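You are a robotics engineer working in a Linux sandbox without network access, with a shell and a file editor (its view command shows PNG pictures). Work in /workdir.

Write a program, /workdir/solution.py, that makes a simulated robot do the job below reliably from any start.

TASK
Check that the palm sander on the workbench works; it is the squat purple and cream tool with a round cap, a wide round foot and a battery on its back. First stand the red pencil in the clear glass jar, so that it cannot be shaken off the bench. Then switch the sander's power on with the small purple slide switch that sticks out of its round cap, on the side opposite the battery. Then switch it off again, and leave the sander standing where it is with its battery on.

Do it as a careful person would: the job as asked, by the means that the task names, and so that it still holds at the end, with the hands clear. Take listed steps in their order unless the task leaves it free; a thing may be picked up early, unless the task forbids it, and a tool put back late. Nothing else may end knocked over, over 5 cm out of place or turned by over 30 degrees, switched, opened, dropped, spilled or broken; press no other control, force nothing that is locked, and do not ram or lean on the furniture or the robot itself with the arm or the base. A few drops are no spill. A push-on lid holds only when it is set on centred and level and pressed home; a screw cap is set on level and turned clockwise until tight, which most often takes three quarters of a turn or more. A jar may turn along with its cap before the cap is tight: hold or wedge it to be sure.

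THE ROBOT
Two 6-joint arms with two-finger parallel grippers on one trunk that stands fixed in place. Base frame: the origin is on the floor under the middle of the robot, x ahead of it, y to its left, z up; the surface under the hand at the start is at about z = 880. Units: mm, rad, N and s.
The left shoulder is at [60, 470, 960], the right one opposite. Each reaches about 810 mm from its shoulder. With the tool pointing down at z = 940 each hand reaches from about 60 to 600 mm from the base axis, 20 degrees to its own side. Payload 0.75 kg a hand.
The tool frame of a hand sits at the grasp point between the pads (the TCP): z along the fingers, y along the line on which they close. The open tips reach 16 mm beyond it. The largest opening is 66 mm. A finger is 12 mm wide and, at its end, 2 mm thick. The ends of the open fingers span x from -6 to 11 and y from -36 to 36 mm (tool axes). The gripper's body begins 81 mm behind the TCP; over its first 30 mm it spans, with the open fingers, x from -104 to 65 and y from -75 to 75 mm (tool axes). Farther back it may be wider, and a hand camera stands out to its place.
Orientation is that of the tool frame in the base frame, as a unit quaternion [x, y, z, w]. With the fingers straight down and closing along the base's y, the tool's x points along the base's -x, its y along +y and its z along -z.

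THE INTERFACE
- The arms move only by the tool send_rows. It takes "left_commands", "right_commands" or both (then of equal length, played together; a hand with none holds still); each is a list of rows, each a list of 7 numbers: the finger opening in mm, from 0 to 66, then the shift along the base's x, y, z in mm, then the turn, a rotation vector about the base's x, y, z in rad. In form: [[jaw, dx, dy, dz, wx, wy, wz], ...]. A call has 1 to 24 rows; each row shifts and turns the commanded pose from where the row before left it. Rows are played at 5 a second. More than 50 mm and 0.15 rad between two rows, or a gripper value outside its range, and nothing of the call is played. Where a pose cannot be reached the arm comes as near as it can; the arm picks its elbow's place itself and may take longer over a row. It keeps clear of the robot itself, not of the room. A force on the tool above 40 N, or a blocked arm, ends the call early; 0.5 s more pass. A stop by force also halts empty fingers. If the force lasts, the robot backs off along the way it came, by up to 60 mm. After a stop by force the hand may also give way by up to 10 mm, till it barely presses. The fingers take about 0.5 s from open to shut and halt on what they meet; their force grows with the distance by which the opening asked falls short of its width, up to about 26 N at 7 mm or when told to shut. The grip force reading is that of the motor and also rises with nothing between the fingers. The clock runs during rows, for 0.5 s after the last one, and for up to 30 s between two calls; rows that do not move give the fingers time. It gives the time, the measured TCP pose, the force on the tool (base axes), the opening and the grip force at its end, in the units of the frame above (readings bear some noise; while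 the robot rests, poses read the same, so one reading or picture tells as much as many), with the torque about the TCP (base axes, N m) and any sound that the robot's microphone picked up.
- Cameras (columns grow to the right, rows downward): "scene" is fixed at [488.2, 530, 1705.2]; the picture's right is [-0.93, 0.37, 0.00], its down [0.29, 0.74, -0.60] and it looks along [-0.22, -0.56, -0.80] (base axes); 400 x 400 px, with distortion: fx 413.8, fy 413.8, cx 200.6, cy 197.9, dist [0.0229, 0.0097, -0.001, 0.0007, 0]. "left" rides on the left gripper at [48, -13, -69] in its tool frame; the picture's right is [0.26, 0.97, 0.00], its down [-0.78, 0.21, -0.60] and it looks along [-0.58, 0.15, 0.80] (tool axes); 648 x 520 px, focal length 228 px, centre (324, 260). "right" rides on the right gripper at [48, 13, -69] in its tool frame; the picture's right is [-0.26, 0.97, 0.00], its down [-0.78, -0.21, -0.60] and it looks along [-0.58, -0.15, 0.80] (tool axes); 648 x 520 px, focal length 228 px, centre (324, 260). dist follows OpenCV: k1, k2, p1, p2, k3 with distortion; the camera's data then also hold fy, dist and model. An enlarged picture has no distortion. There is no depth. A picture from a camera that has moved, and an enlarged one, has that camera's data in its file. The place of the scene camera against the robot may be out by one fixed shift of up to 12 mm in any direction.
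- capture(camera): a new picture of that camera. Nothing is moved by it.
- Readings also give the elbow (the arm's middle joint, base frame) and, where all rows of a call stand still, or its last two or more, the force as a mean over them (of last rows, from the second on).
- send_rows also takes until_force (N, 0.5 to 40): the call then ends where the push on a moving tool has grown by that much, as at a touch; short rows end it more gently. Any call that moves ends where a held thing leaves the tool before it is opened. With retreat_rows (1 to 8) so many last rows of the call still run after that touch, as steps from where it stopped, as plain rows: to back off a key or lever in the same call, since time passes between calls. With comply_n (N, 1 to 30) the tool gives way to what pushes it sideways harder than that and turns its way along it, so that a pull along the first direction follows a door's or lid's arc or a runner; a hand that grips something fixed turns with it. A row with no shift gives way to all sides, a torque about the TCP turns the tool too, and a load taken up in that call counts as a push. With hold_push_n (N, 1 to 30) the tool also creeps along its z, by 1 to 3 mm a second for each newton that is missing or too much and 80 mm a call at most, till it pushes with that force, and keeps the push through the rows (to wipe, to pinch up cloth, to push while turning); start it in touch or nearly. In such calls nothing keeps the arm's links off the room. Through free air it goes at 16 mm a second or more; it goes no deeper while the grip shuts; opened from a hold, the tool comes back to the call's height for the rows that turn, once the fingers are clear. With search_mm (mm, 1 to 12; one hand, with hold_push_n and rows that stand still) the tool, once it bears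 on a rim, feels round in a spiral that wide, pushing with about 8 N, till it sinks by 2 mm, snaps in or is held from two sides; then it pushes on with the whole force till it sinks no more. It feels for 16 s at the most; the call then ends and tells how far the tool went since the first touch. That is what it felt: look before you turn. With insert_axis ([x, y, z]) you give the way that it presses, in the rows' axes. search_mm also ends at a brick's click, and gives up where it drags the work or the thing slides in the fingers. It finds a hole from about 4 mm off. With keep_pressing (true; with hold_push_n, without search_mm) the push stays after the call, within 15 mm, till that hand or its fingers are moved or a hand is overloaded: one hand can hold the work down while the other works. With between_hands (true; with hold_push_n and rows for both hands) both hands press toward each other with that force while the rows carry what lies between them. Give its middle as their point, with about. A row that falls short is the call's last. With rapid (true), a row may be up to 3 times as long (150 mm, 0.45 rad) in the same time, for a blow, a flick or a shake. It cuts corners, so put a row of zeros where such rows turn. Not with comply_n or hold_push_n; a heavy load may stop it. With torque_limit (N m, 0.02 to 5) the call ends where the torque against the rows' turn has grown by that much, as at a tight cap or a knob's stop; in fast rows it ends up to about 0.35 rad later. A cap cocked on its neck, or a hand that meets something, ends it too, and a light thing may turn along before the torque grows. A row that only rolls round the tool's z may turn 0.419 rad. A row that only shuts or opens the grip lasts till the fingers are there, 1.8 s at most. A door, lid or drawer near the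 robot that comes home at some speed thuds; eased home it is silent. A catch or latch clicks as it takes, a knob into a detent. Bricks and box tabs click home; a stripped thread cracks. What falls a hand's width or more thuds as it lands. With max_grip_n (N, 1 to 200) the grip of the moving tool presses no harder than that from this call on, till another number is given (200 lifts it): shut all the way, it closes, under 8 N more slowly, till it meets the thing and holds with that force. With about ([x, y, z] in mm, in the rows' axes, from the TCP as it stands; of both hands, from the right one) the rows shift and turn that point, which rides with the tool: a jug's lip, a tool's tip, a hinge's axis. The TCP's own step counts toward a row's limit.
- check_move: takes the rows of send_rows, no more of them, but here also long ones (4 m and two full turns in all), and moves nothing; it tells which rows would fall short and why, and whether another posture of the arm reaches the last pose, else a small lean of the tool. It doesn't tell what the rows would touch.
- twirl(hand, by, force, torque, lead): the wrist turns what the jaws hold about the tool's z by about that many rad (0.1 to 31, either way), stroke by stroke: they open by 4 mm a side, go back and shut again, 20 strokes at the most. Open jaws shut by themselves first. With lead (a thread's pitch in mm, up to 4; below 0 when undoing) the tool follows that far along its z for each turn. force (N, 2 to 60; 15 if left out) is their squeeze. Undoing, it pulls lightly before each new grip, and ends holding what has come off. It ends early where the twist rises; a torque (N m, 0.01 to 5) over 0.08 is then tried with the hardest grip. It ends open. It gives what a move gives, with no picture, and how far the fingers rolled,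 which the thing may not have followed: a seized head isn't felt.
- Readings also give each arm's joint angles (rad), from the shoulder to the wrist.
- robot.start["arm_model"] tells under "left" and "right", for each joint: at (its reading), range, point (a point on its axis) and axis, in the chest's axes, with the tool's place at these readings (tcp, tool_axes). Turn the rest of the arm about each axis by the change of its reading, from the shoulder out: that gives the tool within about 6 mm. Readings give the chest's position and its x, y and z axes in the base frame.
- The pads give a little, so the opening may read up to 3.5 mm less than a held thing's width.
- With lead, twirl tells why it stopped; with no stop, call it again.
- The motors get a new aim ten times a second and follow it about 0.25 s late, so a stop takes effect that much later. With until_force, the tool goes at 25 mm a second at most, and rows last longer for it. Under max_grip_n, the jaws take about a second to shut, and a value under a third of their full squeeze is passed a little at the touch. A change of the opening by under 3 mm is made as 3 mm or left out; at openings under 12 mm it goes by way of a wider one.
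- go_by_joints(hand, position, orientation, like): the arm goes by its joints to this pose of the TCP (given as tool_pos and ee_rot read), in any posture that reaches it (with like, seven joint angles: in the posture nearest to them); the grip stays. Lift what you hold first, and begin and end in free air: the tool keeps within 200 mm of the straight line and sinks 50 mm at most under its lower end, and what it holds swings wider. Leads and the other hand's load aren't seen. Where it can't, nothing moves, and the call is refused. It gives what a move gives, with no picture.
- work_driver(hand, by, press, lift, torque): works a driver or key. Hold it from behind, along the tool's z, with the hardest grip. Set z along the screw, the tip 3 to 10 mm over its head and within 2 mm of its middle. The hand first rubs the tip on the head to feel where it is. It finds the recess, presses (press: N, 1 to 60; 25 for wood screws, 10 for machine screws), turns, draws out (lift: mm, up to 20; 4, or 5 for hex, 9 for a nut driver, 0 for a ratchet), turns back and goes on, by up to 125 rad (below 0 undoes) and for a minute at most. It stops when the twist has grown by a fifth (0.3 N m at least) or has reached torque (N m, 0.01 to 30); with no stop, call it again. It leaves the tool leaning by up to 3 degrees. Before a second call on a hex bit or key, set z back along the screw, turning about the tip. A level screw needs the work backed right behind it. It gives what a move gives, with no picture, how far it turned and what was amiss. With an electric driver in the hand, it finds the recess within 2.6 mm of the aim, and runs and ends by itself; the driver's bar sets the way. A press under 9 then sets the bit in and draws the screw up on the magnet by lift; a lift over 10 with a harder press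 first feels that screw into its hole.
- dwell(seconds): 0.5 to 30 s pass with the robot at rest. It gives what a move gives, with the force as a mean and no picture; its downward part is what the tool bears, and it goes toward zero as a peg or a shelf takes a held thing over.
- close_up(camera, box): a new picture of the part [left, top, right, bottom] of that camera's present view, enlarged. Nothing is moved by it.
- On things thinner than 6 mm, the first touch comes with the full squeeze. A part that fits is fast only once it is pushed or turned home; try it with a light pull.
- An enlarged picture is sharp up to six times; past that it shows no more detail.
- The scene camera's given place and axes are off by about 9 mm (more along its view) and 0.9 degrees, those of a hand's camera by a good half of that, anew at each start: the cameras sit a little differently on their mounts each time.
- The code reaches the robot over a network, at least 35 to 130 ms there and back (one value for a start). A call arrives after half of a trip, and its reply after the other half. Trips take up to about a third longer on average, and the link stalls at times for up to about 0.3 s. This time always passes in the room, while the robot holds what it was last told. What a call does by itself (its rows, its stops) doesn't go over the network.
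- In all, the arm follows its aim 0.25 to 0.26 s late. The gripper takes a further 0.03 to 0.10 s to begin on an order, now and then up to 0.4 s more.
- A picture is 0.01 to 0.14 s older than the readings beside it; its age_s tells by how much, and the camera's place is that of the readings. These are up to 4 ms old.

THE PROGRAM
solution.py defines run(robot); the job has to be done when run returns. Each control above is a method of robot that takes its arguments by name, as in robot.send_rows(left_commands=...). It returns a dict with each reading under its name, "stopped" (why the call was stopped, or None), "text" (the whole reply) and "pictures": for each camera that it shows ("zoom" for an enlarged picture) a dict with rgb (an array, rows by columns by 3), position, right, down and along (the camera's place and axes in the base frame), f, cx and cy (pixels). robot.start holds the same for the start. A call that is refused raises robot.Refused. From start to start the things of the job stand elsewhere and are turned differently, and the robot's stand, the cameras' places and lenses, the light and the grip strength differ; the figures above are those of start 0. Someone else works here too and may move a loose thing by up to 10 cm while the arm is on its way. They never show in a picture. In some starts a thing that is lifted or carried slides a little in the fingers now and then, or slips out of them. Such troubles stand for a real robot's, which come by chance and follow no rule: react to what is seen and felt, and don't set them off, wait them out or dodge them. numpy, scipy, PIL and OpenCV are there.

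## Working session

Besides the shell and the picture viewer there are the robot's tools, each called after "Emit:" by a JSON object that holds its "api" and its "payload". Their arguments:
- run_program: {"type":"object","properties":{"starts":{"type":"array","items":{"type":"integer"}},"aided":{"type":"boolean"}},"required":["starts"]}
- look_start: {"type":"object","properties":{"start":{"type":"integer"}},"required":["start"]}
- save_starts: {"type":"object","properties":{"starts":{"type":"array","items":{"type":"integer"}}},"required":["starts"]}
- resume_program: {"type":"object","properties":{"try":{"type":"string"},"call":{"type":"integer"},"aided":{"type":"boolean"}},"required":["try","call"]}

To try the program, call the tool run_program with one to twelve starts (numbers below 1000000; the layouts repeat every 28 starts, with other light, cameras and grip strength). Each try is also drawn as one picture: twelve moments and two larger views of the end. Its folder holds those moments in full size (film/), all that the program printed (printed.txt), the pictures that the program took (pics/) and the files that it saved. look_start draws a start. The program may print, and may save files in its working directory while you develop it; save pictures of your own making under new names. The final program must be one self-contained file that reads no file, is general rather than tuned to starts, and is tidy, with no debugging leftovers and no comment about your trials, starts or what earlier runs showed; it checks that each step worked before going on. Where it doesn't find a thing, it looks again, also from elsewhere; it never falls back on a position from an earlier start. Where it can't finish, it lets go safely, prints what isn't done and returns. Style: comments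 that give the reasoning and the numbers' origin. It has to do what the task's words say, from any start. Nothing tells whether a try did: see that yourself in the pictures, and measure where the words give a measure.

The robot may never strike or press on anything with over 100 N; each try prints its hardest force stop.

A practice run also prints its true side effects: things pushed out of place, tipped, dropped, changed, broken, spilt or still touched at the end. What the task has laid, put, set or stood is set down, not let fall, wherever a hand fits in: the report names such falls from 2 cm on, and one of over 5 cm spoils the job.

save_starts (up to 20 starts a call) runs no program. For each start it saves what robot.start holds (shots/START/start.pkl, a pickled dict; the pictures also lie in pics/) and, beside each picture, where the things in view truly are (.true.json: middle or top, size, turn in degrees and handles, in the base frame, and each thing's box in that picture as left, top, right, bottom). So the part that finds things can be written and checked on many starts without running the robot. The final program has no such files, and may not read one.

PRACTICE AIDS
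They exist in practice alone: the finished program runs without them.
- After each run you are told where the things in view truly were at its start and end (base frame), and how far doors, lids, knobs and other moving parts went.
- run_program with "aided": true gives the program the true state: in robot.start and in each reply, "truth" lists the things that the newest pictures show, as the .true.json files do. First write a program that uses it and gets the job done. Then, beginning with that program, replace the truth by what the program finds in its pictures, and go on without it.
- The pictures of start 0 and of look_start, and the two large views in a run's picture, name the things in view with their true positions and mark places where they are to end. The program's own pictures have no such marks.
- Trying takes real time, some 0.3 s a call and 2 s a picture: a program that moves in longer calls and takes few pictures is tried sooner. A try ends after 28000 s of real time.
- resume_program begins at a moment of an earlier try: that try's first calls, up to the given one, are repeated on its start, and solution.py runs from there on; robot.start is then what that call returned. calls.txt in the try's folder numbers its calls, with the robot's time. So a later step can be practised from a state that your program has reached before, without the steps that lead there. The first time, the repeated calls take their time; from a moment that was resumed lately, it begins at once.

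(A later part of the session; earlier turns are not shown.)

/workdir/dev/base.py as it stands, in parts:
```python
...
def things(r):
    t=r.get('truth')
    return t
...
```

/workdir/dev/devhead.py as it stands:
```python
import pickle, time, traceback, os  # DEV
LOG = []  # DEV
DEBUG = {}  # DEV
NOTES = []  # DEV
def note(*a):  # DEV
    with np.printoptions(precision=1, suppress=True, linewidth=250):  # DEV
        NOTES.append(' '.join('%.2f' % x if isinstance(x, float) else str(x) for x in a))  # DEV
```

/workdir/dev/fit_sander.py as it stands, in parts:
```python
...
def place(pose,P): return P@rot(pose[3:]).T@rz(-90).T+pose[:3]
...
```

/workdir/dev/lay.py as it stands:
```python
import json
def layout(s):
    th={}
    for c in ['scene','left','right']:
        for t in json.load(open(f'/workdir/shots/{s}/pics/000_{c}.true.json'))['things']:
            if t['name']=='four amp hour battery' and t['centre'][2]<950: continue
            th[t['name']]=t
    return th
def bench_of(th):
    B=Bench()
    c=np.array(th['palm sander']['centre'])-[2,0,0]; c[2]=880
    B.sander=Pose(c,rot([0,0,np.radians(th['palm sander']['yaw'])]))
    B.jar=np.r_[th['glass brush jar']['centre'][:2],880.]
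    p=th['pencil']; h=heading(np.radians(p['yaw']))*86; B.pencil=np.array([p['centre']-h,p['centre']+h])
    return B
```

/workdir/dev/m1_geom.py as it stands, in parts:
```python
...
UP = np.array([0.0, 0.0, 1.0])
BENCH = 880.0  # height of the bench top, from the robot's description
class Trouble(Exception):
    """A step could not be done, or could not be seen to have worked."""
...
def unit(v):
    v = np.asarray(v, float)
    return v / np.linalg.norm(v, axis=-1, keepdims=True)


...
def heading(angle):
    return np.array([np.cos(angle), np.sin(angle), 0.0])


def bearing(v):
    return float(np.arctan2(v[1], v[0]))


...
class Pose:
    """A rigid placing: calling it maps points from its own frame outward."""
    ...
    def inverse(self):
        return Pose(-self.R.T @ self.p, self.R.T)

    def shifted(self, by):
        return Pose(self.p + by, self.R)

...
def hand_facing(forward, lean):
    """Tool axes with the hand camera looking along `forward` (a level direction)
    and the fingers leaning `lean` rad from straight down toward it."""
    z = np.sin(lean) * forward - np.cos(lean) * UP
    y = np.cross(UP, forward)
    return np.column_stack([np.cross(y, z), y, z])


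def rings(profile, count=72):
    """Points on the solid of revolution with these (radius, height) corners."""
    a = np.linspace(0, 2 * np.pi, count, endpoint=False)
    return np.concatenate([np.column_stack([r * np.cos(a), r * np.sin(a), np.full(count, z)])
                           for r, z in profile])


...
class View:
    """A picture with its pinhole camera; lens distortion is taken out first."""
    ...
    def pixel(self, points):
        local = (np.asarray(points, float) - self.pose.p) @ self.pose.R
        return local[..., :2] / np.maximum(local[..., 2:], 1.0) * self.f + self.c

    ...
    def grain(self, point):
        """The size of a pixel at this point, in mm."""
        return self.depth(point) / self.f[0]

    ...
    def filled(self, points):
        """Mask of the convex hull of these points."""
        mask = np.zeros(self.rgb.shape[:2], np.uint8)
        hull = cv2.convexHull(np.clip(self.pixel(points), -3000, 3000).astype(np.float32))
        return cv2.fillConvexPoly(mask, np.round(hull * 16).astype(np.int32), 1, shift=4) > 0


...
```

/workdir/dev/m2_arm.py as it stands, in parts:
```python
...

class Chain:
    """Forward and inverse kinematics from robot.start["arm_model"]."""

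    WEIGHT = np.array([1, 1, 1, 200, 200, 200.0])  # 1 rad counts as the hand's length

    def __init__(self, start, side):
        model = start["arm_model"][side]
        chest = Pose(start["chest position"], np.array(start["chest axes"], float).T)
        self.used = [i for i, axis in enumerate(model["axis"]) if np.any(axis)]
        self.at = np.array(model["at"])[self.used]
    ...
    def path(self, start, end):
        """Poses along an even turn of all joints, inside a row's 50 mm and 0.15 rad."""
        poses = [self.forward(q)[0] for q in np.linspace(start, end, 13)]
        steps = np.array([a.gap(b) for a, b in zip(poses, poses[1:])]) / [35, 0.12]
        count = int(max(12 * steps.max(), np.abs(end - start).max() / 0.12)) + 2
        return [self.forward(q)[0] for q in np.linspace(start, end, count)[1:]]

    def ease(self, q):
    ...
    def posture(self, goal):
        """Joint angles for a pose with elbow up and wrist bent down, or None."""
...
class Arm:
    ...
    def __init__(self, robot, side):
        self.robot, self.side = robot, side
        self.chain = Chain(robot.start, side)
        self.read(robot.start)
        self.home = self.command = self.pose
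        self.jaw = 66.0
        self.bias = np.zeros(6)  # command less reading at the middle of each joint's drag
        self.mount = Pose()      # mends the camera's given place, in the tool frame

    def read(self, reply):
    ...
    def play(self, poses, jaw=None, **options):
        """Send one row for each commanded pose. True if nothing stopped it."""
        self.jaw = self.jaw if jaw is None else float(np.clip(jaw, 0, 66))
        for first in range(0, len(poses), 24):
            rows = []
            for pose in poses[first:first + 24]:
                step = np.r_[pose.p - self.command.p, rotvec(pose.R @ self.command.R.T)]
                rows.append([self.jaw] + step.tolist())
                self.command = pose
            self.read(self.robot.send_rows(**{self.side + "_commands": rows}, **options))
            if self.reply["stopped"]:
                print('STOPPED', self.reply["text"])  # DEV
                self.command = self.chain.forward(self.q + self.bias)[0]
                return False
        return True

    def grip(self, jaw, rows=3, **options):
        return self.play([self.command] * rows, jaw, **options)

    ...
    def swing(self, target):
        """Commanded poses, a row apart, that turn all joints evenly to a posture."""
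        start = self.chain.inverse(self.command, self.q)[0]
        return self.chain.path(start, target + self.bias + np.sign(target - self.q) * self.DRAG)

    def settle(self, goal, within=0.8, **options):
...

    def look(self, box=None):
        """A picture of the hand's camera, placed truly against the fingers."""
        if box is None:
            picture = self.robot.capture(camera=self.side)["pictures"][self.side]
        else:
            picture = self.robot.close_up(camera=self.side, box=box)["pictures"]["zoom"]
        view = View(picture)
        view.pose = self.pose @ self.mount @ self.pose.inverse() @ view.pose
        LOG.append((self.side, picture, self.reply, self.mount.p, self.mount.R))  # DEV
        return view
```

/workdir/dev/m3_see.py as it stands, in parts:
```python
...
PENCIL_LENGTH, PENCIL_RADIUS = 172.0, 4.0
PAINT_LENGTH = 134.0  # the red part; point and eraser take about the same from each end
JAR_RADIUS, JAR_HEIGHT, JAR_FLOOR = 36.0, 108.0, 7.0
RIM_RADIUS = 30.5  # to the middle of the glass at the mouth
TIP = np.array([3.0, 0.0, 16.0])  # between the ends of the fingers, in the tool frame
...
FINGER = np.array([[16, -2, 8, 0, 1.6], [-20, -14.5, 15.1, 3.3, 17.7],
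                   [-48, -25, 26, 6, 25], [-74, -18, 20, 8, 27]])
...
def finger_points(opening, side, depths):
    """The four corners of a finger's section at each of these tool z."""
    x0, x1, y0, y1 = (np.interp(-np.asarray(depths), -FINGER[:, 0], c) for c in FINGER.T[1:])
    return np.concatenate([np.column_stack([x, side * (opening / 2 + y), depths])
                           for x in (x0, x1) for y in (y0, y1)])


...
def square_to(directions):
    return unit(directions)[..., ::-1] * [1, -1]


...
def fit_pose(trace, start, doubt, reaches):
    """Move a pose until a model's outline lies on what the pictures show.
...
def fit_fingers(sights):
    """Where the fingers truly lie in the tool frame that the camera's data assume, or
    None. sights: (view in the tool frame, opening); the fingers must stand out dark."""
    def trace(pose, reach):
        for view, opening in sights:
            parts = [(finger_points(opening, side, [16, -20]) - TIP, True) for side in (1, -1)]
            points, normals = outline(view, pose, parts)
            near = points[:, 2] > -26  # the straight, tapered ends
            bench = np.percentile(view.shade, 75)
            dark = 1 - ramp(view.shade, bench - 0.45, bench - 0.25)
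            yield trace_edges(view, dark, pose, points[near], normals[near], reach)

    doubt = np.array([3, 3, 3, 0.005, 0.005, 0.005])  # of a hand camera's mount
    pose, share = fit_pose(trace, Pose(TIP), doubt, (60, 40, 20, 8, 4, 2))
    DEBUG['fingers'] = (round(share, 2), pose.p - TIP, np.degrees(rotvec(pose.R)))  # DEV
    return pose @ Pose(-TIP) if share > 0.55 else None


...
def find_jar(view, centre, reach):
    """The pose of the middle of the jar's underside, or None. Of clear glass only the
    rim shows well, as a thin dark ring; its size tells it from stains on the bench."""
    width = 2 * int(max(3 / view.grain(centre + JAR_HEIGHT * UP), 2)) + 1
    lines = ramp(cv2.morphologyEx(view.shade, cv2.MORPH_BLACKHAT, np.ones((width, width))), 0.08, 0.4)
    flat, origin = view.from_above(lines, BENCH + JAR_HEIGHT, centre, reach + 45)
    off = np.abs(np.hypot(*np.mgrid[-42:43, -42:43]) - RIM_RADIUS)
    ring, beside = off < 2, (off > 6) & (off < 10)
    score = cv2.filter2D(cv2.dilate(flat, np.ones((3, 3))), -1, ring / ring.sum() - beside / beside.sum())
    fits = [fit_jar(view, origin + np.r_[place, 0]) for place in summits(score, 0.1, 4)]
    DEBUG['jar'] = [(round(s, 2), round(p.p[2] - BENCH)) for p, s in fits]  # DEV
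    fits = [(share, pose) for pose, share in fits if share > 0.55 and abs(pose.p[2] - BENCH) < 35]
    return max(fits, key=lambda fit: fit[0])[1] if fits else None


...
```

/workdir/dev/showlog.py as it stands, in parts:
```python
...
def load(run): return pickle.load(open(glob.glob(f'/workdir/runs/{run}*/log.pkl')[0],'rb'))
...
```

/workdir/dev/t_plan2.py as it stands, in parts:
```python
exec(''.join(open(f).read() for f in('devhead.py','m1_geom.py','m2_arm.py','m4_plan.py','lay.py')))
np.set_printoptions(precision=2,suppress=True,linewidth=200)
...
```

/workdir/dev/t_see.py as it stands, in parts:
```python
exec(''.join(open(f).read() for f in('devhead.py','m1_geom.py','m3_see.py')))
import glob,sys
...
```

View /workdir/pics/m.png

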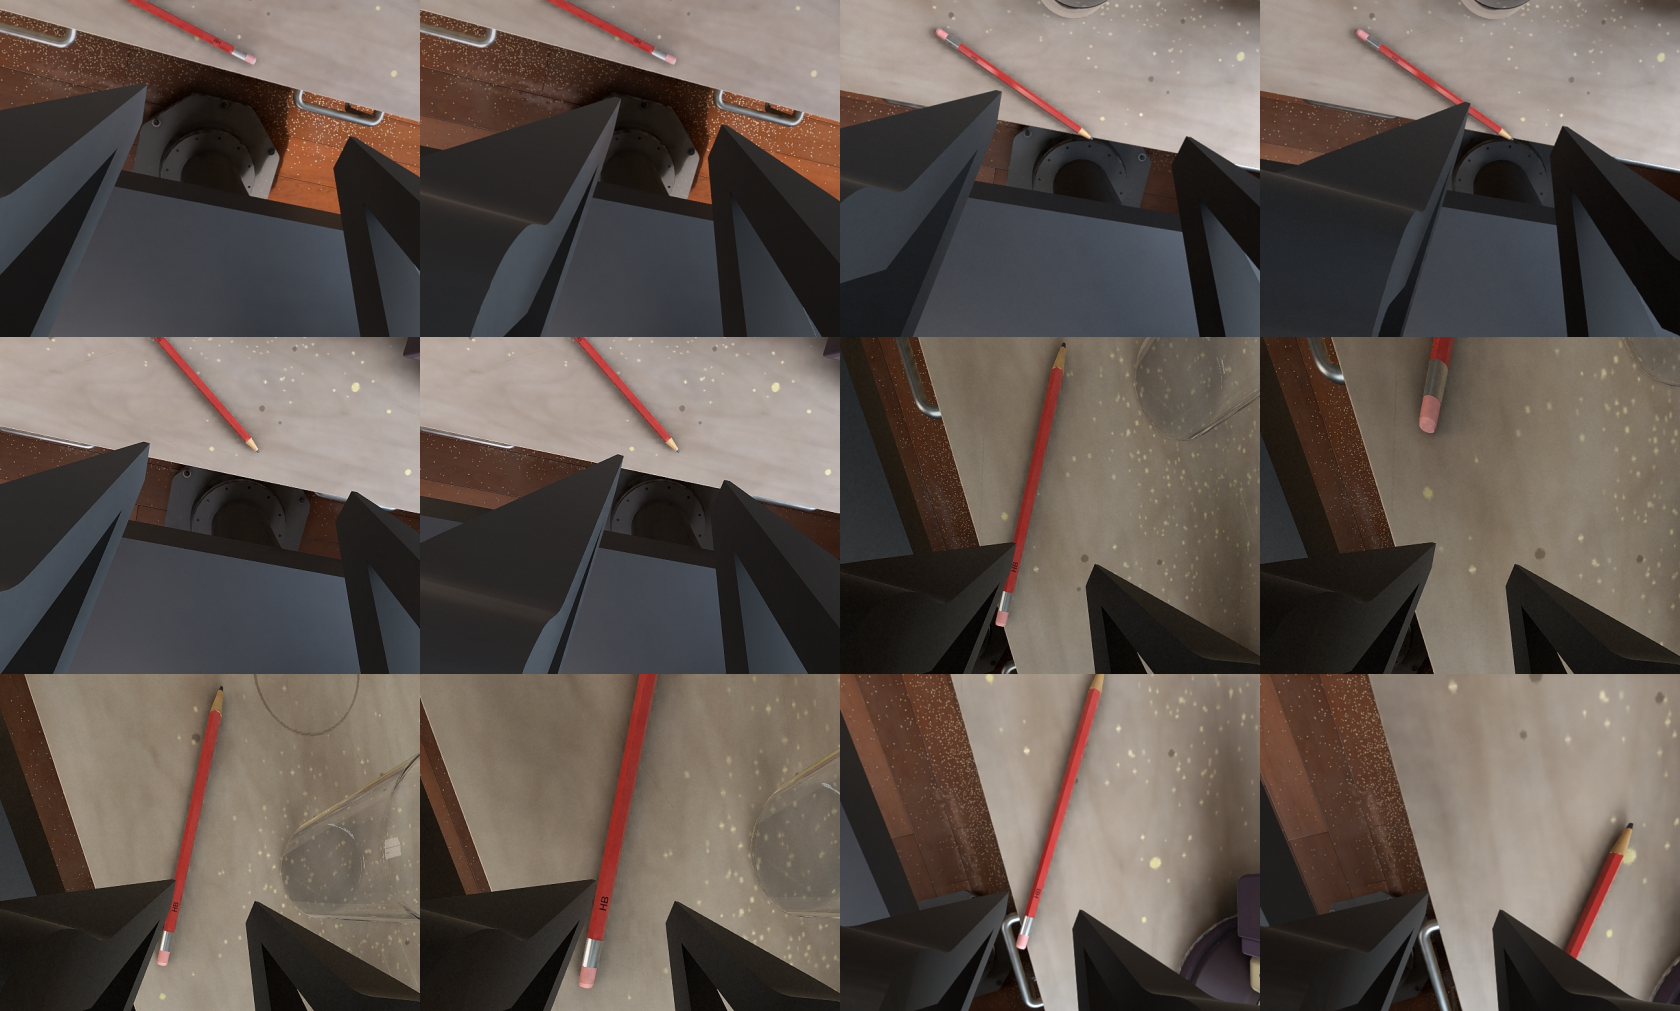

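```bash
cd /workdir/dev; python3 - <<'E'
s=open('m3_see.py').read()
s=s.replace('''    pose, share = fit_pose(trace, Pose(TIP), doubt, (60, 40, 20, 8, 4, 2))''','''    reaches = np.array([12, 8, 5, 2.5, 1, 0.5]) / sights[0][0].grain(TIP)
    pose, share = fit_pose(trace, Pose(TIP), doubt, reaches)''')
s=s.replace("return pose @ Pose(-TIP) if share > 0.55 else None","return pose @ Pose(-TIP) if share > 0.8 else None")
s=s.replace("doubt = np.array([3, 3, 3, 0.005, 0.005, 0.005])","doubt = np.array([5, 5, 5, 0.005, 0.005, 0.005])")
s=s.replace("fits = [(share, pose) for pose, share in fits if share > 0.55 and abs(pose.p[2] - BENCH) < 35]","fits = [(share, pose) for pose, share in fits if share > 0.62 and abs(pose.p[2] - BENCH) < 35]")
open('m3_see.py','w').write(s)

s=open('m2_arm.py').read()
s=s.replace('''        """Poses along an even turn of all joints, inside a row's 50 mm and 0.15 rad."""''','''        """Postures along an even turn of all joints, inside a row's 50 mm and 0.15 rad."""''')
s=s.replace("        return [self.forward(q)[0] for q in np.linspace(start, end, count)[1:]]\n","""        return np.linspace(start, end, count)[1:]

    def balls(self, q):
        \"\"\"Balls (x, y, z, radius) that enclose the arm, the two fingers' first.\"\"\"
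        tool, joints, _ = self.forward(q)
        links = np.concatenate([np.linspace(joints[4], joints[2], 6),
                                np.linspace(joints[2], joints[1], 5)])
        return np.r_[np.c_[tool(HAND_BALLS[:, :3]), HAND_BALLS[:, 3]],
                     np.c_[links, np.full(len(links), 55)]]
""")
s=s.replace('''        self.home = self.command = self.pose
''','''        self.command = self.pose
''')
s=s.replace('''        self.mount = Pose()      # mends the camera's given place, in the tool frame
''','''        self.eye = View(robot.start["pictures"][side])  # the camera, in the tool frame
        self.eye.pose = self.pose.inverse() @ self.eye.pose
        self.mount = Pose()      # mends the camera's given place
        # At rest the hand is ahead of its own shoulder, 300 mm over the bench.
        shoulder = self.chain.points[1]
        self.rest = Pose([shoulder[0] + 220, 0.9 * shoulder[1], BENCH + 300], hand_facing(heading(0), 0))
''')
s=s.replace("print('STOPPED', self.reply[\"text\"])  # DEV","note('STOPPED', self.reply[\"text\"])  # DEV")
s=s.replace('''        """Commanded poses, a row apart, that turn all joints evenly to a posture."""
        start = self.chain.inverse(self.command, self.q)[0]
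        return self.chain.path(start, target + self.bias + np.sign(target - self.q) * self.DRAG)
''','''        """Turn all joints evenly to a posture; no wrist can flip on such a way."""
        start = self.chain.inverse(self.command, self.q)[0]
        end = target + self.bias + np.sign(target - self.q) * self.DRAG
        return self.play([self.chain.forward(q)[0] for q in self.chain.path(start, end)])
''')
import re
s=re.sub(r"            print\('   settle'.*\n","            note('      settle', self.side, self.pose.p - goal.p, np.degrees(angle))  # DEV\n",s)
i=s.index("    def look(self")
s=s[:i]+'''    def look(self, target, span):
        """An enlarged picture of about `span` mm round a place, or of as much of that
        as the hand's camera sees. Its camera is placed truly against the fingers."""
        eye, local = self.eye, self.pose.inverse()(target)
        size = eye.size * np.clip(span / eye.grain(local) / eye.size[0], 0.2, 1)
        corner = np.clip(eye.pixel(local) - size / 2, 0, eye.size - size)
        box = [int(v) for v in np.r_[corner, corner + size]]
        reply = self.robot.close_up(camera=self.side, box=box)
        view = View(reply["pictures"]["zoom"])
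        view.pose = self.pose @ self.mount @ self.pose.inverse() @ view.pose
        for side in (1, -1):
            view.hidden |= view.filled(self.pose(finger_points(self.opening, side, FINGER[:, 0])))
        margin = 2 * int(1.5 / view.grain(self.pose(TIP))) + 1
        view.hidden = cv2.dilate(view.hidden, np.ones((margin, margin)))
        LOG.append(dict(side=self.side, pic=reply["pictures"]["zoom"], reply=self.reply, truth=reply.get('truth'), p=view.pose.p, R=view.pose.R, hidden=np.packbits(view.hidden), tag=DEBUG.pop('tag', '')))  # DEV
        note('  look', len(LOG) - 1, LOG[-1]['tag'], self.side, 't', self.reply['time_s'], self.pose.p, 'open', self.opening)  # DEV
        return view

    def find_fingers(self):
        """The camera sits up to 12 mm off its given place, more than the switch stands
        out. So see where the fingers are in its pictures, at two openings."""
        sights = []
        for jaw in (50, 25):
            self.grip(jaw)
            DEBUG['tag'] = 'calib'  # DEV
            view = self.look(self.pose(TIP), 115)
            view.pose, view.hidden[:] = self.pose.inverse() @ view.pose, 0
            sights.append((view, self.opening))
        fingers = fit_fingers(sights)
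        note('  fingers', DEBUG['fingers'])  # DEV
        if fingers is not None:
            self.mount = fingers.inverse() @ self.mount
        return fingers is not None
'''
s=s.replace('''class Chain:
''','''# Balls that enclose a gripper (tool frame): fingers, rail, camera, side housing, motor.
HAND_BALLS = np.array([[3, 0, 0, 25], [0, 0, -40, 45], [0, 45, -87, 35], [0, -45, -87, 35],
                       [54, 0, -77, 30], [-80, 0, -110, 40], [0, 0, -130, 40], [0, 0, -180, 40]])


def between(balls, others):
    """The least gap between two sets of balls."""
    apart = np.linalg.norm(balls[:, None, :3] - others[:, :3], axis=2)
    return np.min(apart - balls[:, 3:] - others[:, 3])


class Chain:
''')
open('m2_arm.py','w').write(s)
E
cat > m4_plan.py <<'E'


# ---------------------------------------------------------------- room for the hand

# Blocks that enclose a gripper more closely, as (low, high) corners in the tool frame:
# rail, camera, its stalk, side housing, its stalk, motor and wrist.
HAND_BLOCKS = [((-19, -75, -100), (25, 75, -74)), ((42, -25, -90), (66, 25, -64)),
               ((25, -19, -88), (42, 19, -76)), ((-104, -26, -135), (-55, 26, -86)),
               ((-55, -12, -125), (-30, 12, -100)), ((-32, -22, -140), (25, 22, -100)),
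               ((-38, -38, -235), (38, 38, -140))]
JAW_WIDE = 30.0  # leaves 11 mm each side of the pencil and 7 mm each side of the switch


def block(low, high, step=16):
    grid = [np.linspace(a, b, int((b - a) / step) + 2) for a, b in zip(low, high)]
    points = np.stack(np.meshgrid(*grid), -1).reshape(-1, 3)
    return points[np.any((points == low) | (points == high), axis=1)]


HAND = np.concatenate([block(*b) for b in HAND_BLOCKS])


def hand_points(opening):
    depths = np.arange(16, -75, -9)
    return np.concatenate([HAND] + [finger_points(opening, side, depths) for side in (1, -1)])


def outside(*excess):
    """Signed distance to a box or cylinder, from how far each bound is passed."""
    excess = np.stack(excess)
    return np.linalg.norm(np.maximum(excess, 0), axis=0) + np.minimum(excess.max(0), 0)


class Bench:
    """Where the things of the job were last seen; None for what was not."""

    def __init__(self):
        self.sander = None  # its pose
        self.jar = None     # the middle of its underside
        self.pencil = None  # its two ends, while it lies on the bench
        self.jar_filled = False

    def to_sander(self, points):
        if self.sander is None:
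            return np.full(points.shape[:-1], 200.0)
        x, y, z = np.moveaxis(self.sander.inverse()(points), -1, 0)
        r = np.hypot(x, y)
        return np.min([outside(r - 62, z - 15), outside(r - 52, z - 30), outside(r - 45, z - 142),
                       outside(abs(x + 68) - 33, abs(y) - 36, abs(z - 92) - 56),  # battery
                       outside(abs(x) - 12, abs(y - 45) - 22, z - 45)], axis=0)   # dust port

    def distance(self, points):
        """From each point to the nearer of sander and jar."""
        if self.jar is None:
            return self.to_sander(points)
        # A pencil leaning in the jar reaches about 65 mm from its axis, on any side.
        radius, height = (65, JAR_FLOOR + PENCIL_LENGTH) if self.jar_filled else (JAR_RADIUS, JAR_HEIGHT)
        x, y, z = np.moveaxis(points - self.jar, -1, 0)
        return np.minimum(self.to_sander(points), outside(np.hypot(x, y) - radius, z - height))

    def hides(self, eye, points, margin=5):
        """Whether the sander stands between the eye and each of these points."""
        return self.to_sander(np.linspace(points, eye, 40)).min(0) < margin

    def room(self, poses, points):
        """The least clearance of these tool points over these poses. A point's place
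        is the less sure the farther it is from the tips: 0.06 per mm covers 3.5 degrees."""
        doubt = 0.06 * np.linalg.norm(points - TIP, axis=1)
        return min(np.min(self.distance(pose(points)) - doubt) for pose in poses)


def with_point_at(axes, point, place):
    """The tool pose with these axes that puts a tool point at a place."""
    return Pose(place - axes @ point, axes)


def aimed(axes, target, distance, angle=0.2, aside=0.0):
    """The pose with these axes whose camera has the target that far away, `angle` rad
    from the fingers' direction and `aside` rad to one side. The view is free from -0.2
    to 0.45 rad; the finger tips show at 0.49."""
    aim = np.array([48, 0, -69]) + distance * unit([-np.sin(angle), np.tan(aside), np.cos(angle)])
    return with_point_at(axes, aim, target)


# ---------------------------------------------------------------- ways to hold the pencil


class Hold:
    """The pencil in the fingers, pinched `length` mm from its lower end. That end points
    to the camera's side and `slant` rad ahead, so that the hand can stay above the jar;
    `swerve` is how far it points out of the fingers' plane."""

    PINCH = TIP - [0, 0, PENCIL_RADIUS]

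    def __init__(self, length, slant, swerve=0.0):
        self.length, self.slant, self.swerve = length, slant, swerve
        self.way = unit([np.cos(slant), swerve, np.sin(slant)])
        self.end = self.PINCH + length * self.way

    def points(self, distances=np.linspace(0, PENCIL_LENGTH, 18)):
        """Tool points that far up the pencil from its lower end."""
        return self.end - np.outer(distances, self.way)

    def sweep(self):
        """Where the pencil may be after a slip: 20 mm out and 0.4 rad round."""
        return np.concatenate([Hold(self.length + 20, self.slant + turn).points()
                               for turn in (-0.4, 0, 0.4)])

    def lying(self, lower, upper):
        """The tool pose at which the pencil so held lies level between these ends."""
        return with_point_at(hand_facing(unit(lower - upper), -self.slant), self.end, lower)


def pick_worth(chain, bench, pose):
    """How good a pose on the bench and the way down to it are, or None if they won't do."""
    path = [pose.shifted(height * UP) for height in (0, 30, 60, 100, 150)]
    room = bench.room(path, hand_points(JAW_WIDE))
    postures = [chain.posture(p) for p in (path[0], path[-1])] if room > 3 else [None]
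    if any(q is None for q in postures):
        return None
    return min(room, 25) + 30 * min(min(map(chain.ease, postures)), 0.5)


def plan_pick(chain, bench, lengths, slants):
    """The best hold of the lying pencil with its (lower, upper) ends, or None."""
    found = []
    for ends, length, slant in itertools.product((bench.pencil, bench.pencil[::-1]), lengths, slants):
        hold = Hold(length, slant)
        worth = pick_worth(chain, bench, hold.lying(*ends))
        if worth is not None:
            found.append((worth + 30 * slant - 0.1 * abs(length - 135), hold, ends))
    return max(found, key=lambda way: way[0])[1:] if found else None


def insertion(chain, bench, hold, angle):
    """Poses that stand the held pencil in the jar with the hand facing that way:
    (worth, [over the mouth, just in it, near the floor], drawn back), or None."""
    forward, depth, found = heading(angle), JAR_HEIGHT - JAR_FLOOR, []
    for tilt in np.radians([0, 8, 16]):
        axes = hand_facing(forward, np.pi / 2 - hold.slant - tilt)
        down = axes @ hold.way
        # The lower end goes in at the middle of the mouth; when it is down, the pencil
        # crosses the jar's axis at half height. The last 15 mm are felt for.
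        foot = bench.jar + UP * (JAR_FLOOR + depth / 2) - down * depth / 2 / down[2]
        ends = [bench.jar + (JAR_HEIGHT + 45) * UP, bench.jar + (JAR_HEIGHT - 25) * UP, foot + 15 * UP]
        poses = [with_point_at(axes, hold.end, end) for end in ends]
        away = poses[2].shifted(-60 * forward + 30 * UP)
        room = bench.room(poses + [away], hand_points(JAW_WIDE))
        low = min(poses[2](HAND)[:, 2]) - BENCH
        postures = [chain.posture(p) for p in (poses[0], poses[2], away)] if room > 3 and low > 45 else [None]
        if all(q is not None for q in postures):
            ease, swing = min(map(chain.ease, postures)), np.abs(np.diff(postures, axis=0)).max()
            found.append((min(room, 30) + 40 * min(ease, 0.5) - 30 * tilt - 10 * swing, poses, away))
    return max(found, key=lambda way: way[0]) if found else None


def plan_facing(chain, bench, hold):
    """The best way for the hand to face at the jar, or None."""
    ways = [(angle, insertion(chain, bench, hold, angle)) for angle in np.radians(np.arange(-150, 151, 15))]
    ways = [(way[0], angle) for angle, way in ways if way is not None]
    return max(ways)[1] if ways else None


def fit_hold(sights, tool, hold, error):
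    """The hold and the tool's true offset from its reading that explain the pencil's
    streaks in these views; also the largest miss that is left, in mm.
    sights: (view, the streak's lower and upper pixel, whether the lower is the paint's end)."""
    def placed(x):
        return Hold(hold.length + x[3], hold.slant + x[4], hold.swerve + x[5]), error + x[:3]

    def misses(x):
        held, offset = placed(x)
        bare = (PENCIL_LENGTH - PAINT_LENGTH) / 2
        painted, found = tool(held.points([bare, bare + 80])) + offset, []
        for view, pixels, whole in sights:
            low, high = view.pixel(painted)
            off = (pixels - low) * view.grain(painted[0])
            found += [*(off @ square_to(high - low)), whole * off[0] @ unit(high - low)]
        return np.array(found)

    doubt = np.array([15, 15, 12, 12, 0.3, 0.2])  # against pictures that are good to 2 mm
    x = least_squares(lambda x: np.r_[misses(x) / 2, x / doubt], np.zeros(6), x_scale=doubt).x
    return (*placed(x), np.abs(misses(x)).max())


# ---------------------------------------------------------------- places to look from


def lookouts(chain, bench, others):
    """Poses from which this arm's camera sees the jar's mouth past the sander, clear of
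    the other arm's balls: (worth, direction from the jar, pose)."""
    mouth = bench.jar + JAR_HEIGHT * UP
    rim, deep = mouth + rings([(RIM_RADIUS, 0)], 8), bench.jar + np.outer([25, 60], UP)
    hand, found = hand_points(66), []
    for angle, lean, aside, distance in itertools.product(
            np.radians(np.arange(-30, 151, 15)), (0.55, 0.8), (-0.45, 0, 0.45), (270, 350, 430)):
        pose = aimed(hand_facing(heading(angle), lean), mouth, distance, 0.12, aside)
        eye, q = pose([48, 0, -69]), chain.posture(pose)
        if q is None or bench.hides(eye, rim, 8).any() or bench.room([pose], hand) < 25:
            continue
        gap = between(chain.balls(q), others)
        sight = np.c_[np.linspace(mouth, eye, 20)[4:], np.full(16, 10)]
        if gap > 40 and between(sight, others) > 0:
            worth = (0.1 * min(gap, 100) + 20 * min(chain.ease(q), 0.4) - 0.05 * distance
                     - 5 * bench.hides(eye, deep).sum() - 5 * abs(aside))
            found.append((worth, bearing(eye - mouth), pose))
    return found


def best_pair(places):
    """The indices of two good lookouts that see the jar from well different sides."""
    worth, angle = np.array([place[:2] for place in places]).reshape(-1, 2).T
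    cross = np.abs(np.sin(angle[:, None] - angle))
    merit = np.where(cross > 0.35, worth[:, None] + worth + 40 * cross, -np.inf)
    if not np.isfinite(merit).any():
        raise Trouble("there are no two places from which to see the jar")
    return np.unravel_index(merit.argmax(), merit.shape)


def plain_views(chain, bench):
    """Poses that have the finger tips against bare bench, the likeliest first. The bench
    is known to run sideways under the sander, and to be bare away from the things."""
    found = []
    for dx, y in itertools.product((-30, -70, 10), np.arange(-500, 501, 40)):
        spot = np.array([bench.sander.p[0] + dx, y, BENCH])
        pose = aimed(hand_facing(heading(0), 0), spot, 240, 0.49)
        clear = bench.distance(spot + 60 * UP)
        if bench.pencil is not None:
            clear = min(clear, np.linalg.norm(np.linspace(*bench.pencil, 12) - spot, axis=1).min())
        if bench.room([pose], hand_points(66)) > 30 and chain.posture(pose) is not None:
            found.append((min(clear, 130) - 0.3 * abs(dx + 30) - 0.03 * abs(y), pose))
    poses = []
    for _, pose in sorted(found, key=lambda spot: -spot[0]):
        if all(pose.gap(other)[0] > 70 for other in poses):
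            poses.append(pose)
    return poses


def plan_switch(chain, sander):
    """The pose, in the sander's frame, that pinches the switch were it at y = 0.

    The fingers come from above, leaning 20 degrees toward the cap so that their edges
    run upright past it, or leaning more where the arm's reach needs that. The tips'
    corners stay 1 mm off the cap, which leaves them 5 mm of the switch."""
    for lean in np.radians([20, 30, 40, 50, 60, 70]):
        corner = np.array([43.5, 0, np.interp(lean, [0.35, 0.9], [115, 122])])
        pinch = with_point_at(hand_facing(heading(np.pi), lean), [-2, 0, 16], corner)
        postures = [chain.posture(sander @ pinch.shifted(by)) for by in ([0, 0, 0], [45, 0, 55])]
        if all(q is not None and chain.ease(q) > 0.3 for q in postures):
            return pinch
    raise Trouble("the switch is out of reach")
E
cat > t_plan.py <<'E'
exec(''.join(open(f).read() for f in('devhead.py','m1_geom.py','m2_arm.py','m3_see.py','m4_plan.py','lay.py')))
np.set_printoptions(precision=0,suppress=True,linewidth=200,legacy='1.25')
for s in range(28):
    d=pickle.load(open(f'../shots/{s}/start.pkl','rb')); C=Chain(d,'left'); R=Chain(d,'right'); B=bench_of(layout(s))
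    t=time.time(); W=plan_pick(C,B,(145,135,125),np.radians([25,15,5,-5]))
    if not W: print(s,'NONE'); continue
    h,ends=W; t1=time.time()
    a=plan_facing(C,B,h); w,poses,away=insertion(C,B,h,a); t2=time.time()
    others=np.concatenate([C.balls(C.posture(p)) for p in poses+[away]])
    P=lookouts(R,B,others); t3=time.time()
    try: i,j=best_pair(P); txt=[(round(np.degrees(P[k][1]))%360,round(P[k][0]),P[k][2].p) for k in(i,j)]
    except Trouble: txt='NO PAIR'
    pv=[plain_views(c,B) for c in(C,R)]
    print(s,'jar',B.jar[:2],'rel',(B.jar-B.sander.p)[:2],'len',h.length,'sl',round(np.degrees(h.slant)),'az',round(np.degrees(a)),'w',round(w),len(P),txt,[len(v) for v in pv],'%.1f %.1f %.1f %.1f'%(t1-t,t2-t1,t3-t2,time.time()-t3))
E
python3 t_plan.py
```

```text
0 jar [456. 293.] rel [  6. 323.] len 135 sl 25 az 45 w 46 0 NO PAIR [8, 7] 0.0 0.4 0.0 0.1
1 jar [447. 262.] rel [ -3. 342.] len 135 sl 25 az -90 w 46 9 [(256, -5, array([ 436.,   36., 1165.])), (224, -6, array([ 208.,   93., 1209.]))] [7, 6] 0.0 0.3 0.0 0.1
2 jar [383.  84.] rel [-17. 164.] len 135 sl 25 az -105 w 46 31 [(195, 4, array([ 256.,   50., 1138.])), (240, 0, array([ 338.,    5., 1166.]))] [6, 6] 0.1 0.2 0.1 0.1
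3 jar [422. 123.] rel [ 22. 253.] len 135 sl 25 az -105 w 46 58 [(194, 2, array([ 261.,  128., 1122.])), (270, 4, array([ 422.,   -9., 1138.]))] [8, 8] 0.0 0.2 0.1 0.1
4 jar [428. 107.] rel [-22. 187.] len 135 sl 25 az -105 w 46 45 [(194, 2, array([ 267.,  112., 1122.])), (255, 4, array([ 394.,  -20., 1138.]))] [6, 6] 0.0 0.2 0.1 0.1
5 jar [442. 133.] rel [ -8. 163.] len 135 sl 25 az -105 w 46 11 NO PAIR [9, 7] 0.1 0.2 0.1 0.1
6 jar [288. 155.] rel [-112.  185.] len 135 sl 25 az -120 w 46 74 [(210, 4, array([ 174.,   89., 1138.])), (285, 4, array([ 322.,   28., 1138.]))] [6, 8] 0.0 0.5 0.1 0.1
7 jar [440. 288.] rel [ 40. 318.] len 135 sl 25 az -90 w 46 3 NO PAIR [8, 8] 0.0 0.4 0.0 0.1
8 jar [456. 141.] rel [  6. 271.] len 135 sl 25 az 15 w 46 10 NO PAIR [8, 8] 0.0 0.2 0.1 0.1
9 jar [413. 158.] rel [ 13. 238.] len 135 sl 25 az -105 w 46 45 [(209, 2, array([ 256.,  121., 1122.])), (270, 3, array([ 413.,   26., 1138.]))] [7, 6] 0.1 0.3 0.1 0.1
10 jar [349. 117.] rel [-101.  147.] len 135 sl 25 az -120 w 46 79 [(210, 4, array([ 235.,   51., 1138.])), (285, 4, array([ 383.,  -10., 1138.]))] [8, 7] 0.1 0.3 0.2 0.1
11 jar [513. 271.] rel [-37. 301.] len 135 sl 25 az -90 w 46 2 NO PAIR [5, 5] 0.0 0.2 0.0 0.1
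12 jar [395.  90.] rel [ -5. 170.] len 135 sl 25 az -105 w 46 35 [(195, 4, array([ 268.,   56., 1138.])), (240, -2, array([ 350.,   11., 1166.]))] [10, 6] 0.0 0.2 0.1 0.1
13 jar [431. 154.] rel [-19. 284.] len 135 sl 25 az -105 w 46 44 [(209, 2, array([ 274.,  117., 1122.])), (271, 2, array([ 477.,   -0., 1122.]))] [7, 8] 0.0 0.2 0.1 0.1
14 jar [382. 155.] rel [-18. 235.] len 135 sl 25 az -105 w 46 51 [(210, 4, array([ 268.,   89., 1138.])), (286, 1, array([ 467.,   18., 1122.]))] [8, 6] 0.0 0.3 0.1 0.1
15 jar [400. 141.] rel [  0. 221.] len 135 sl 25 az -105 w 46 55 [(210, 4, array([ 286.,   75., 1138.])), (270, 4, array([ 400.,    9., 1138.]))] [8, 6] 0.0 0.2 0.1 0.1
16 jar [457. 117.] rel [-43. 197.] len 135 sl 25 az 15 w 46 14 NO PAIR [8, 6] 0.0 0.2 0.1 0.1
17 jar [383. 101.] rel [-17. 181.] len 135 sl 25 az 15 w 46 3 NO PAIR [8, 6] 0.1 0.2 0.1 0.1
18 jar [421. 163.] rel [-29. 293.] len 135 sl 25 az 30 w 46 7 NO PAIR [7, 8] 0.1 0.3 0.1 0.1
19 jar [481. 363.] rel [ 31. 293.] len 135 sl 25 az -75 w 46 0 NO PAIR [11, 7] 0.0 0.4 0.0 0.1
20 jar [389. 267.] rel [-11. 297.] len 135 sl 25 az 30 w 46 1 NO PAIR [6, 8] 0.1 0.5 0.1 0.2
21 jar [455. 350.] rel [  5. 280.] len 125 sl 25 az 45 w 46 0 NO PAIR [8, 7] 0.0 0.5 0.0 0.1
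22 jar [499.  91.] rel [ 49. 171.] len 135 sl 25 az -90 w 46 13 [(194, 1, array([ 338.,   96., 1122.])), (225, -1, array([ 406.,   -2., 1138.]))] [8, 6] 0.1 0.2 0.1 0.1
23 jar [388. 242.] rel [-12. 322.] len 135 sl 25 az 30 w 46 2 NO PAIR [9, 7] 0.0 0.6 0.1 0.1
24 jar [458.  86.] rel [  8. 166.] len 135 sl 25 az -90 w 46 18 [(194, 1, array([ 297.,   91., 1122.])), (217, -2, array([ 325.,   45., 1145.]))] [9, 6] 0.1 0.2 0.1 0.1
25 jar [424. 173.] rel [ 24. 253.] len 135 sl 25 az 30 w 46 7 NO PAIR [6, 6] 0.0 0.3 0.1 0.1
26 jar [363. 195.] rel [-37. 225.] len 135 sl 25 az -105 w 46 40 [(209, 1, array([ 206.,  158., 1122.])), (270, 4, array([ 363.,   63., 1138.]))] [8, 8] 0.0 0.5 0.1 0.1
27 jar [483. 173.] rel [ 33. 253.] len 145 sl 25 az -90 w 46 29 [(256, 2, array([ 488.,   12., 1122.])), (209, -2, array([ 267.,  104., 1165.]))] [9, 6] 0.0 0.2 0.1 0.1
```

```bash
cd /workdir/dev; python3 - <<'E'
s=open('m4_plan.py').read()
i=s.index("def plan_facing"); j=s.index("def fit_hold")
s=s[:i]+s[j:]
i=s.index("def lookouts"); j=s.index("def plain_views")
s=s[:i]+'''class Lookout:
    """A pose from which the free hand's camera sees the jar's mouth."""

    def __init__(self, pose, balls, mouth, worth):
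        eye = pose(EYE)
        self.pose, self.balls, self.worth, self.side = pose, balls, worth, bearing(eye - mouth)
        self.sight = np.c_[np.linspace(mouth, eye, 20)[4:], np.full(16, 10)]

    def clear_of(self, balls):
        return between(self.balls, balls) > 40 and between(self.sight, balls) > 0


def find_lookouts(chain, bench):
    """Lookouts within this arm's reach that see past the sander. Near ones are worth more,
    and so are steep ones, from which the rim shows as a wide oval against the bench."""
    mouth = bench.jar + JAR_HEIGHT * UP
    rim, deep = mouth + rings([(RIM_RADIUS, 0)], 8), bench.jar + np.outer([25, 60], UP)
    hand, found = hand_points(66), []
    for angle, lean, aside, distance in itertools.product(
            np.radians(np.arange(-30, 151, 10)), (0.55, 0.75, 0.9, 1.05), (-0.45, 0, 0.45),
            (270, 340, 410, 480, 550, 620)):
        pose = aimed(hand_facing(heading(angle), lean), mouth, distance, 0.12, aside)
        q = chain.posture(pose) if pose(HAND)[:, 2].min() > BENCH + 160 else None
        if q is None or bench.hides(pose(EYE), rim, 8).any() or bench.room([pose], hand) < 25:
            continue
        worth = (20 * min(chain.ease(q), 0.4) - 0.03 * distance - 20 * max(lean - 0.75, 0)
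                 - 4 * bench.hides(pose(EYE), deep).sum() - 4 * abs(aside))
        found.append(Lookout(pose, chain.balls(q), mouth, worth))
    return found


def best_pair(lookouts):
    """Two good lookouts that see the jar from well different sides: (merit, pair), or None."""
    worth, side = np.array([[place.worth, place.side] for place in lookouts]).reshape(-1, 2).T
    cross = np.abs(np.sin(side[:, None] - side))
    merit = np.where(cross > 0.3, worth[:, None] + worth + 40 * np.minimum(cross, 0.85), -np.inf)
    if not np.isfinite(merit).any():
        return None
    return merit.max(), [lookouts[i] for i in np.unravel_index(merit.argmax(), merit.shape)]


def plan_facing(chain, bench, hold, lookouts):
    """The best way for the holding hand to face at the jar, and the lookouts that it
    leaves free; or None."""
    found = []
    for angle in np.radians(np.arange(-150, 151, 15)):
        way = insertion(chain, bench, hold, angle)
        if way is not None:
            worth, poses, away = way
            balls = np.concatenate([chain.balls(chain.posture(p)) for p in (poses[0], poses[2], away)])
            free = [place for place in lookouts if place.clear_of(balls)]
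            pair = best_pair(free)
            if pair is not None:
                found.append((worth + pair[0], angle, free))
    return max(found, key=lambda way: way[0])[1:] if found else None


'''+s[j:]
s=s.replace("aim = np.array([48, 0, -69]) + distance","aim = EYE + distance")
s=s.replace("JAW_WIDE = 30.0","EYE = np.array([48.0, 0.0, -69.0])  # about where either hand's camera sits\nJAW_WIDE = 30.0")
open('m4_plan.py','w').write(s)
E
cat > t_plan.py <<'E'
exec(''.join(open(f).read() for f in('devhead.py','m1_geom.py','m2_arm.py','m3_see.py','m4_plan.py','lay.py')))
np.set_printoptions(precision=0,suppress=True,linewidth=200,legacy='1.25')
for s in range(28):
    d=pickle.load(open(f'../shots/{s}/start.pkl','rb')); C=Chain(d,'left'); R=Chain(d,'right'); B=bench_of(layout(s))
    t=time.time(); W=plan_pick(C,B,(145,135,125),np.radians([25,15,5,-5]))
    if not W: print(s,'NONE'); continue
    h,ends=W; t1=time.time()
    LO=find_lookouts(R,B); t2=time.time()
    F=plan_facing(C,B,h,LO); t3=time.time()
    if F is None: print(s,'NO FACING',len(LO)); continue
    a,free=F; w,poses,away=insertion(C,B,h,a); m=B.jar+108*UP
    txt=[(round(np.degrees(p.side))%360,round(np.linalg.norm(p.pose(EYE)-m)),round(np.degrees(np.arcsin(unit(p.pose(EYE)-m)[2])))) for p in best_pair(free)[1]]
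    print(s,'jar',B.jar[:2],'rel',(B.jar-B.sander.p)[:2],'len',h.length,'sl',round(np.degrees(h.slant)),'az',round(np.degrees(a)),'w',round(w),len(LO),len(free),txt,'%.1f %.1f %.1f'%(t1-t,t2-t1,t3-t2))
print(C.span,C.hand_length)
E
python3 t_plan.py
```

```text
0 jar [456. 293.] rel [  6. 323.] len 135 sl 25 az -90 w 46 180 180 [(212, 340, 21), (270, 410, 23)] 0.0 0.4 0.6
1 jar [447. 262.] rel [ -3. 342.] len 135 sl 25 az -90 w 46 232 232 [(212, 270, 21), (270, 340, 23)] 0.0 0.5 0.6
2 jar [383.  84.] rel [-17. 164.] len 135 sl 25 az -105 w 46 176 176 [(188, 270, 35), (240, 270, 52)] 0.1 1.2 0.4
3 jar [422. 123.] rel [ 22. 253.] len 135 sl 25 az -105 w 46 437 437 [(210, 270, 40), (270, 270, 40)] 0.0 1.0 0.6
4 jar [428. 107.] rel [-22. 187.] len 135 sl 25 az -105 w 46 281 281 [(198, 270, 35), (250, 270, 40)] 0.0 0.9 0.4
5 jar [442. 133.] rel [ -8. 163.] len 135 sl 25 az -105 w 46 99 99 [(220, 270, 40), (190, 270, 28)] 0.1 0.7 0.3
6 jar [288. 155.] rel [-112.  185.] len 135 sl 25 az -120 w 46 469 469 [(220, 270, 40), (280, 270, 40)] 0.0 1.1 1.0
7 jar [440. 288.] rel [ 40. 318.] len 135 sl 25 az -90 w 46 193 193 [(212, 340, 21), (270, 340, 23)] 0.0 0.4 0.6
8 jar [456. 141.] rel [  6. 271.] len 135 sl 25 az -105 w 46 385 385 [(208, 270, 35), (270, 270, 32)] 0.0 0.8 0.5
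9 jar [413. 158.] rel [ 13. 238.] len 135 sl 25 az -105 w 46 347 347 [(208, 270, 35), (272, 270, 35)] 0.1 0.8 0.6
10 jar [349. 117.] rel [-101.  147.] len 135 sl 25 az -120 w 46 479 479 [(210, 270, 40), (270, 270, 40)] 0.1 1.1 0.7
11 jar [513. 271.] rel [-37. 301.] len 135 sl 25 az -90 w 46 165 165 [(212, 340, 21), (268, 340, 21)] 0.0 0.3 0.4
12 jar [395.  90.] rel [ -5. 170.] len 135 sl 25 az -105 w 46 169 169 [(188, 270, 35), (240, 270, 52)] 0.0 1.0 0.3
13 jar [431. 154.] rel [-19. 284.] len 135 sl 25 az -105 w 46 383 383 [(208, 270, 35), (270, 270, 32)] 0.0 0.7 0.6
14 jar [382. 155.] rel [-18. 235.] len 135 sl 25 az -105 w 46 373 373 [(208, 270, 35), (270, 270, 40)] 0.0 0.8 0.7
15 jar [400. 141.] rel [  0. 221.] len 135 sl 25 az -105 w 46 348 348 [(208, 270, 35), (270, 270, 40)] 0.0 0.9 0.6
16 jar [457. 117.] rel [-43. 197.] len 135 sl 25 az -105 w 46 333 333 [(200, 270, 32), (260, 270, 40)] 0.0 0.8 0.4
17 jar [383. 101.] rel [-17. 181.] len 135 sl 25 az -120 w 46 260 260 [(198, 270, 35), (250, 270, 40)] 0.1 1.1 0.5
18 jar [421. 163.] rel [-29. 293.] len 135 sl 25 az -105 w 46 376 376 [(210, 270, 32), (270, 270, 32)] 0.1 0.9 0.6
19 jar [481. 363.] rel [ 31. 293.] len 135 sl 25 az -75 w 46 96 96 [(220, 480, 23), (268, 410, 21)] 0.0 0.2 0.5
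20 jar [389. 267.] rel [-11. 297.] len 135 sl 25 az -90 w 46 269 269 [(212, 270, 21), (270, 270, 23)] 0.1 0.6 0.8
21 jar [455. 350.] rel [  5. 280.] len 125 sl 25 az -75 w 46 121 121 [(260, 480, 28), (212, 480, 21)] 0.0 0.3 0.6
22 jar [499.  91.] rel [ 49. 171.] len 135 sl 25 az -90 w 46 95 95 [(210, 270, 40), (288, 270, 21)] 0.1 0.7 0.2
23 jar [388. 242.] rel [-12. 322.] len 135 sl 25 az -90 w 46 303 303 [(210, 340, 28), (270, 270, 28)] 0.0 0.6 0.9
24 jar [458.  86.] rel [  8. 166.] len 135 sl 25 az -90 w 46 120 120 [(228, 270, 45), (180, 270, 28)] 0.1 0.8 0.2
25 jar [424. 173.] rel [ 24. 253.] len 135 sl 25 az -105 w 46 369 369 [(210, 270, 32), (270, 270, 32)] 0.0 0.7 0.6
26 jar [363. 195.] rel [-37. 225.] len 135 sl 25 az -105 w 46 330 330 [(272, 270, 35), (218, 270, 35)] 0.0 0.8 0.8
27 jar [483. 173.] rel [ 33. 253.] len 145 sl 25 az -90 w 46 326 326 [(210, 270, 32), (270, 270, 28)] 0.0 0.6 0.4
605.762027589739 199.80573064854767
```

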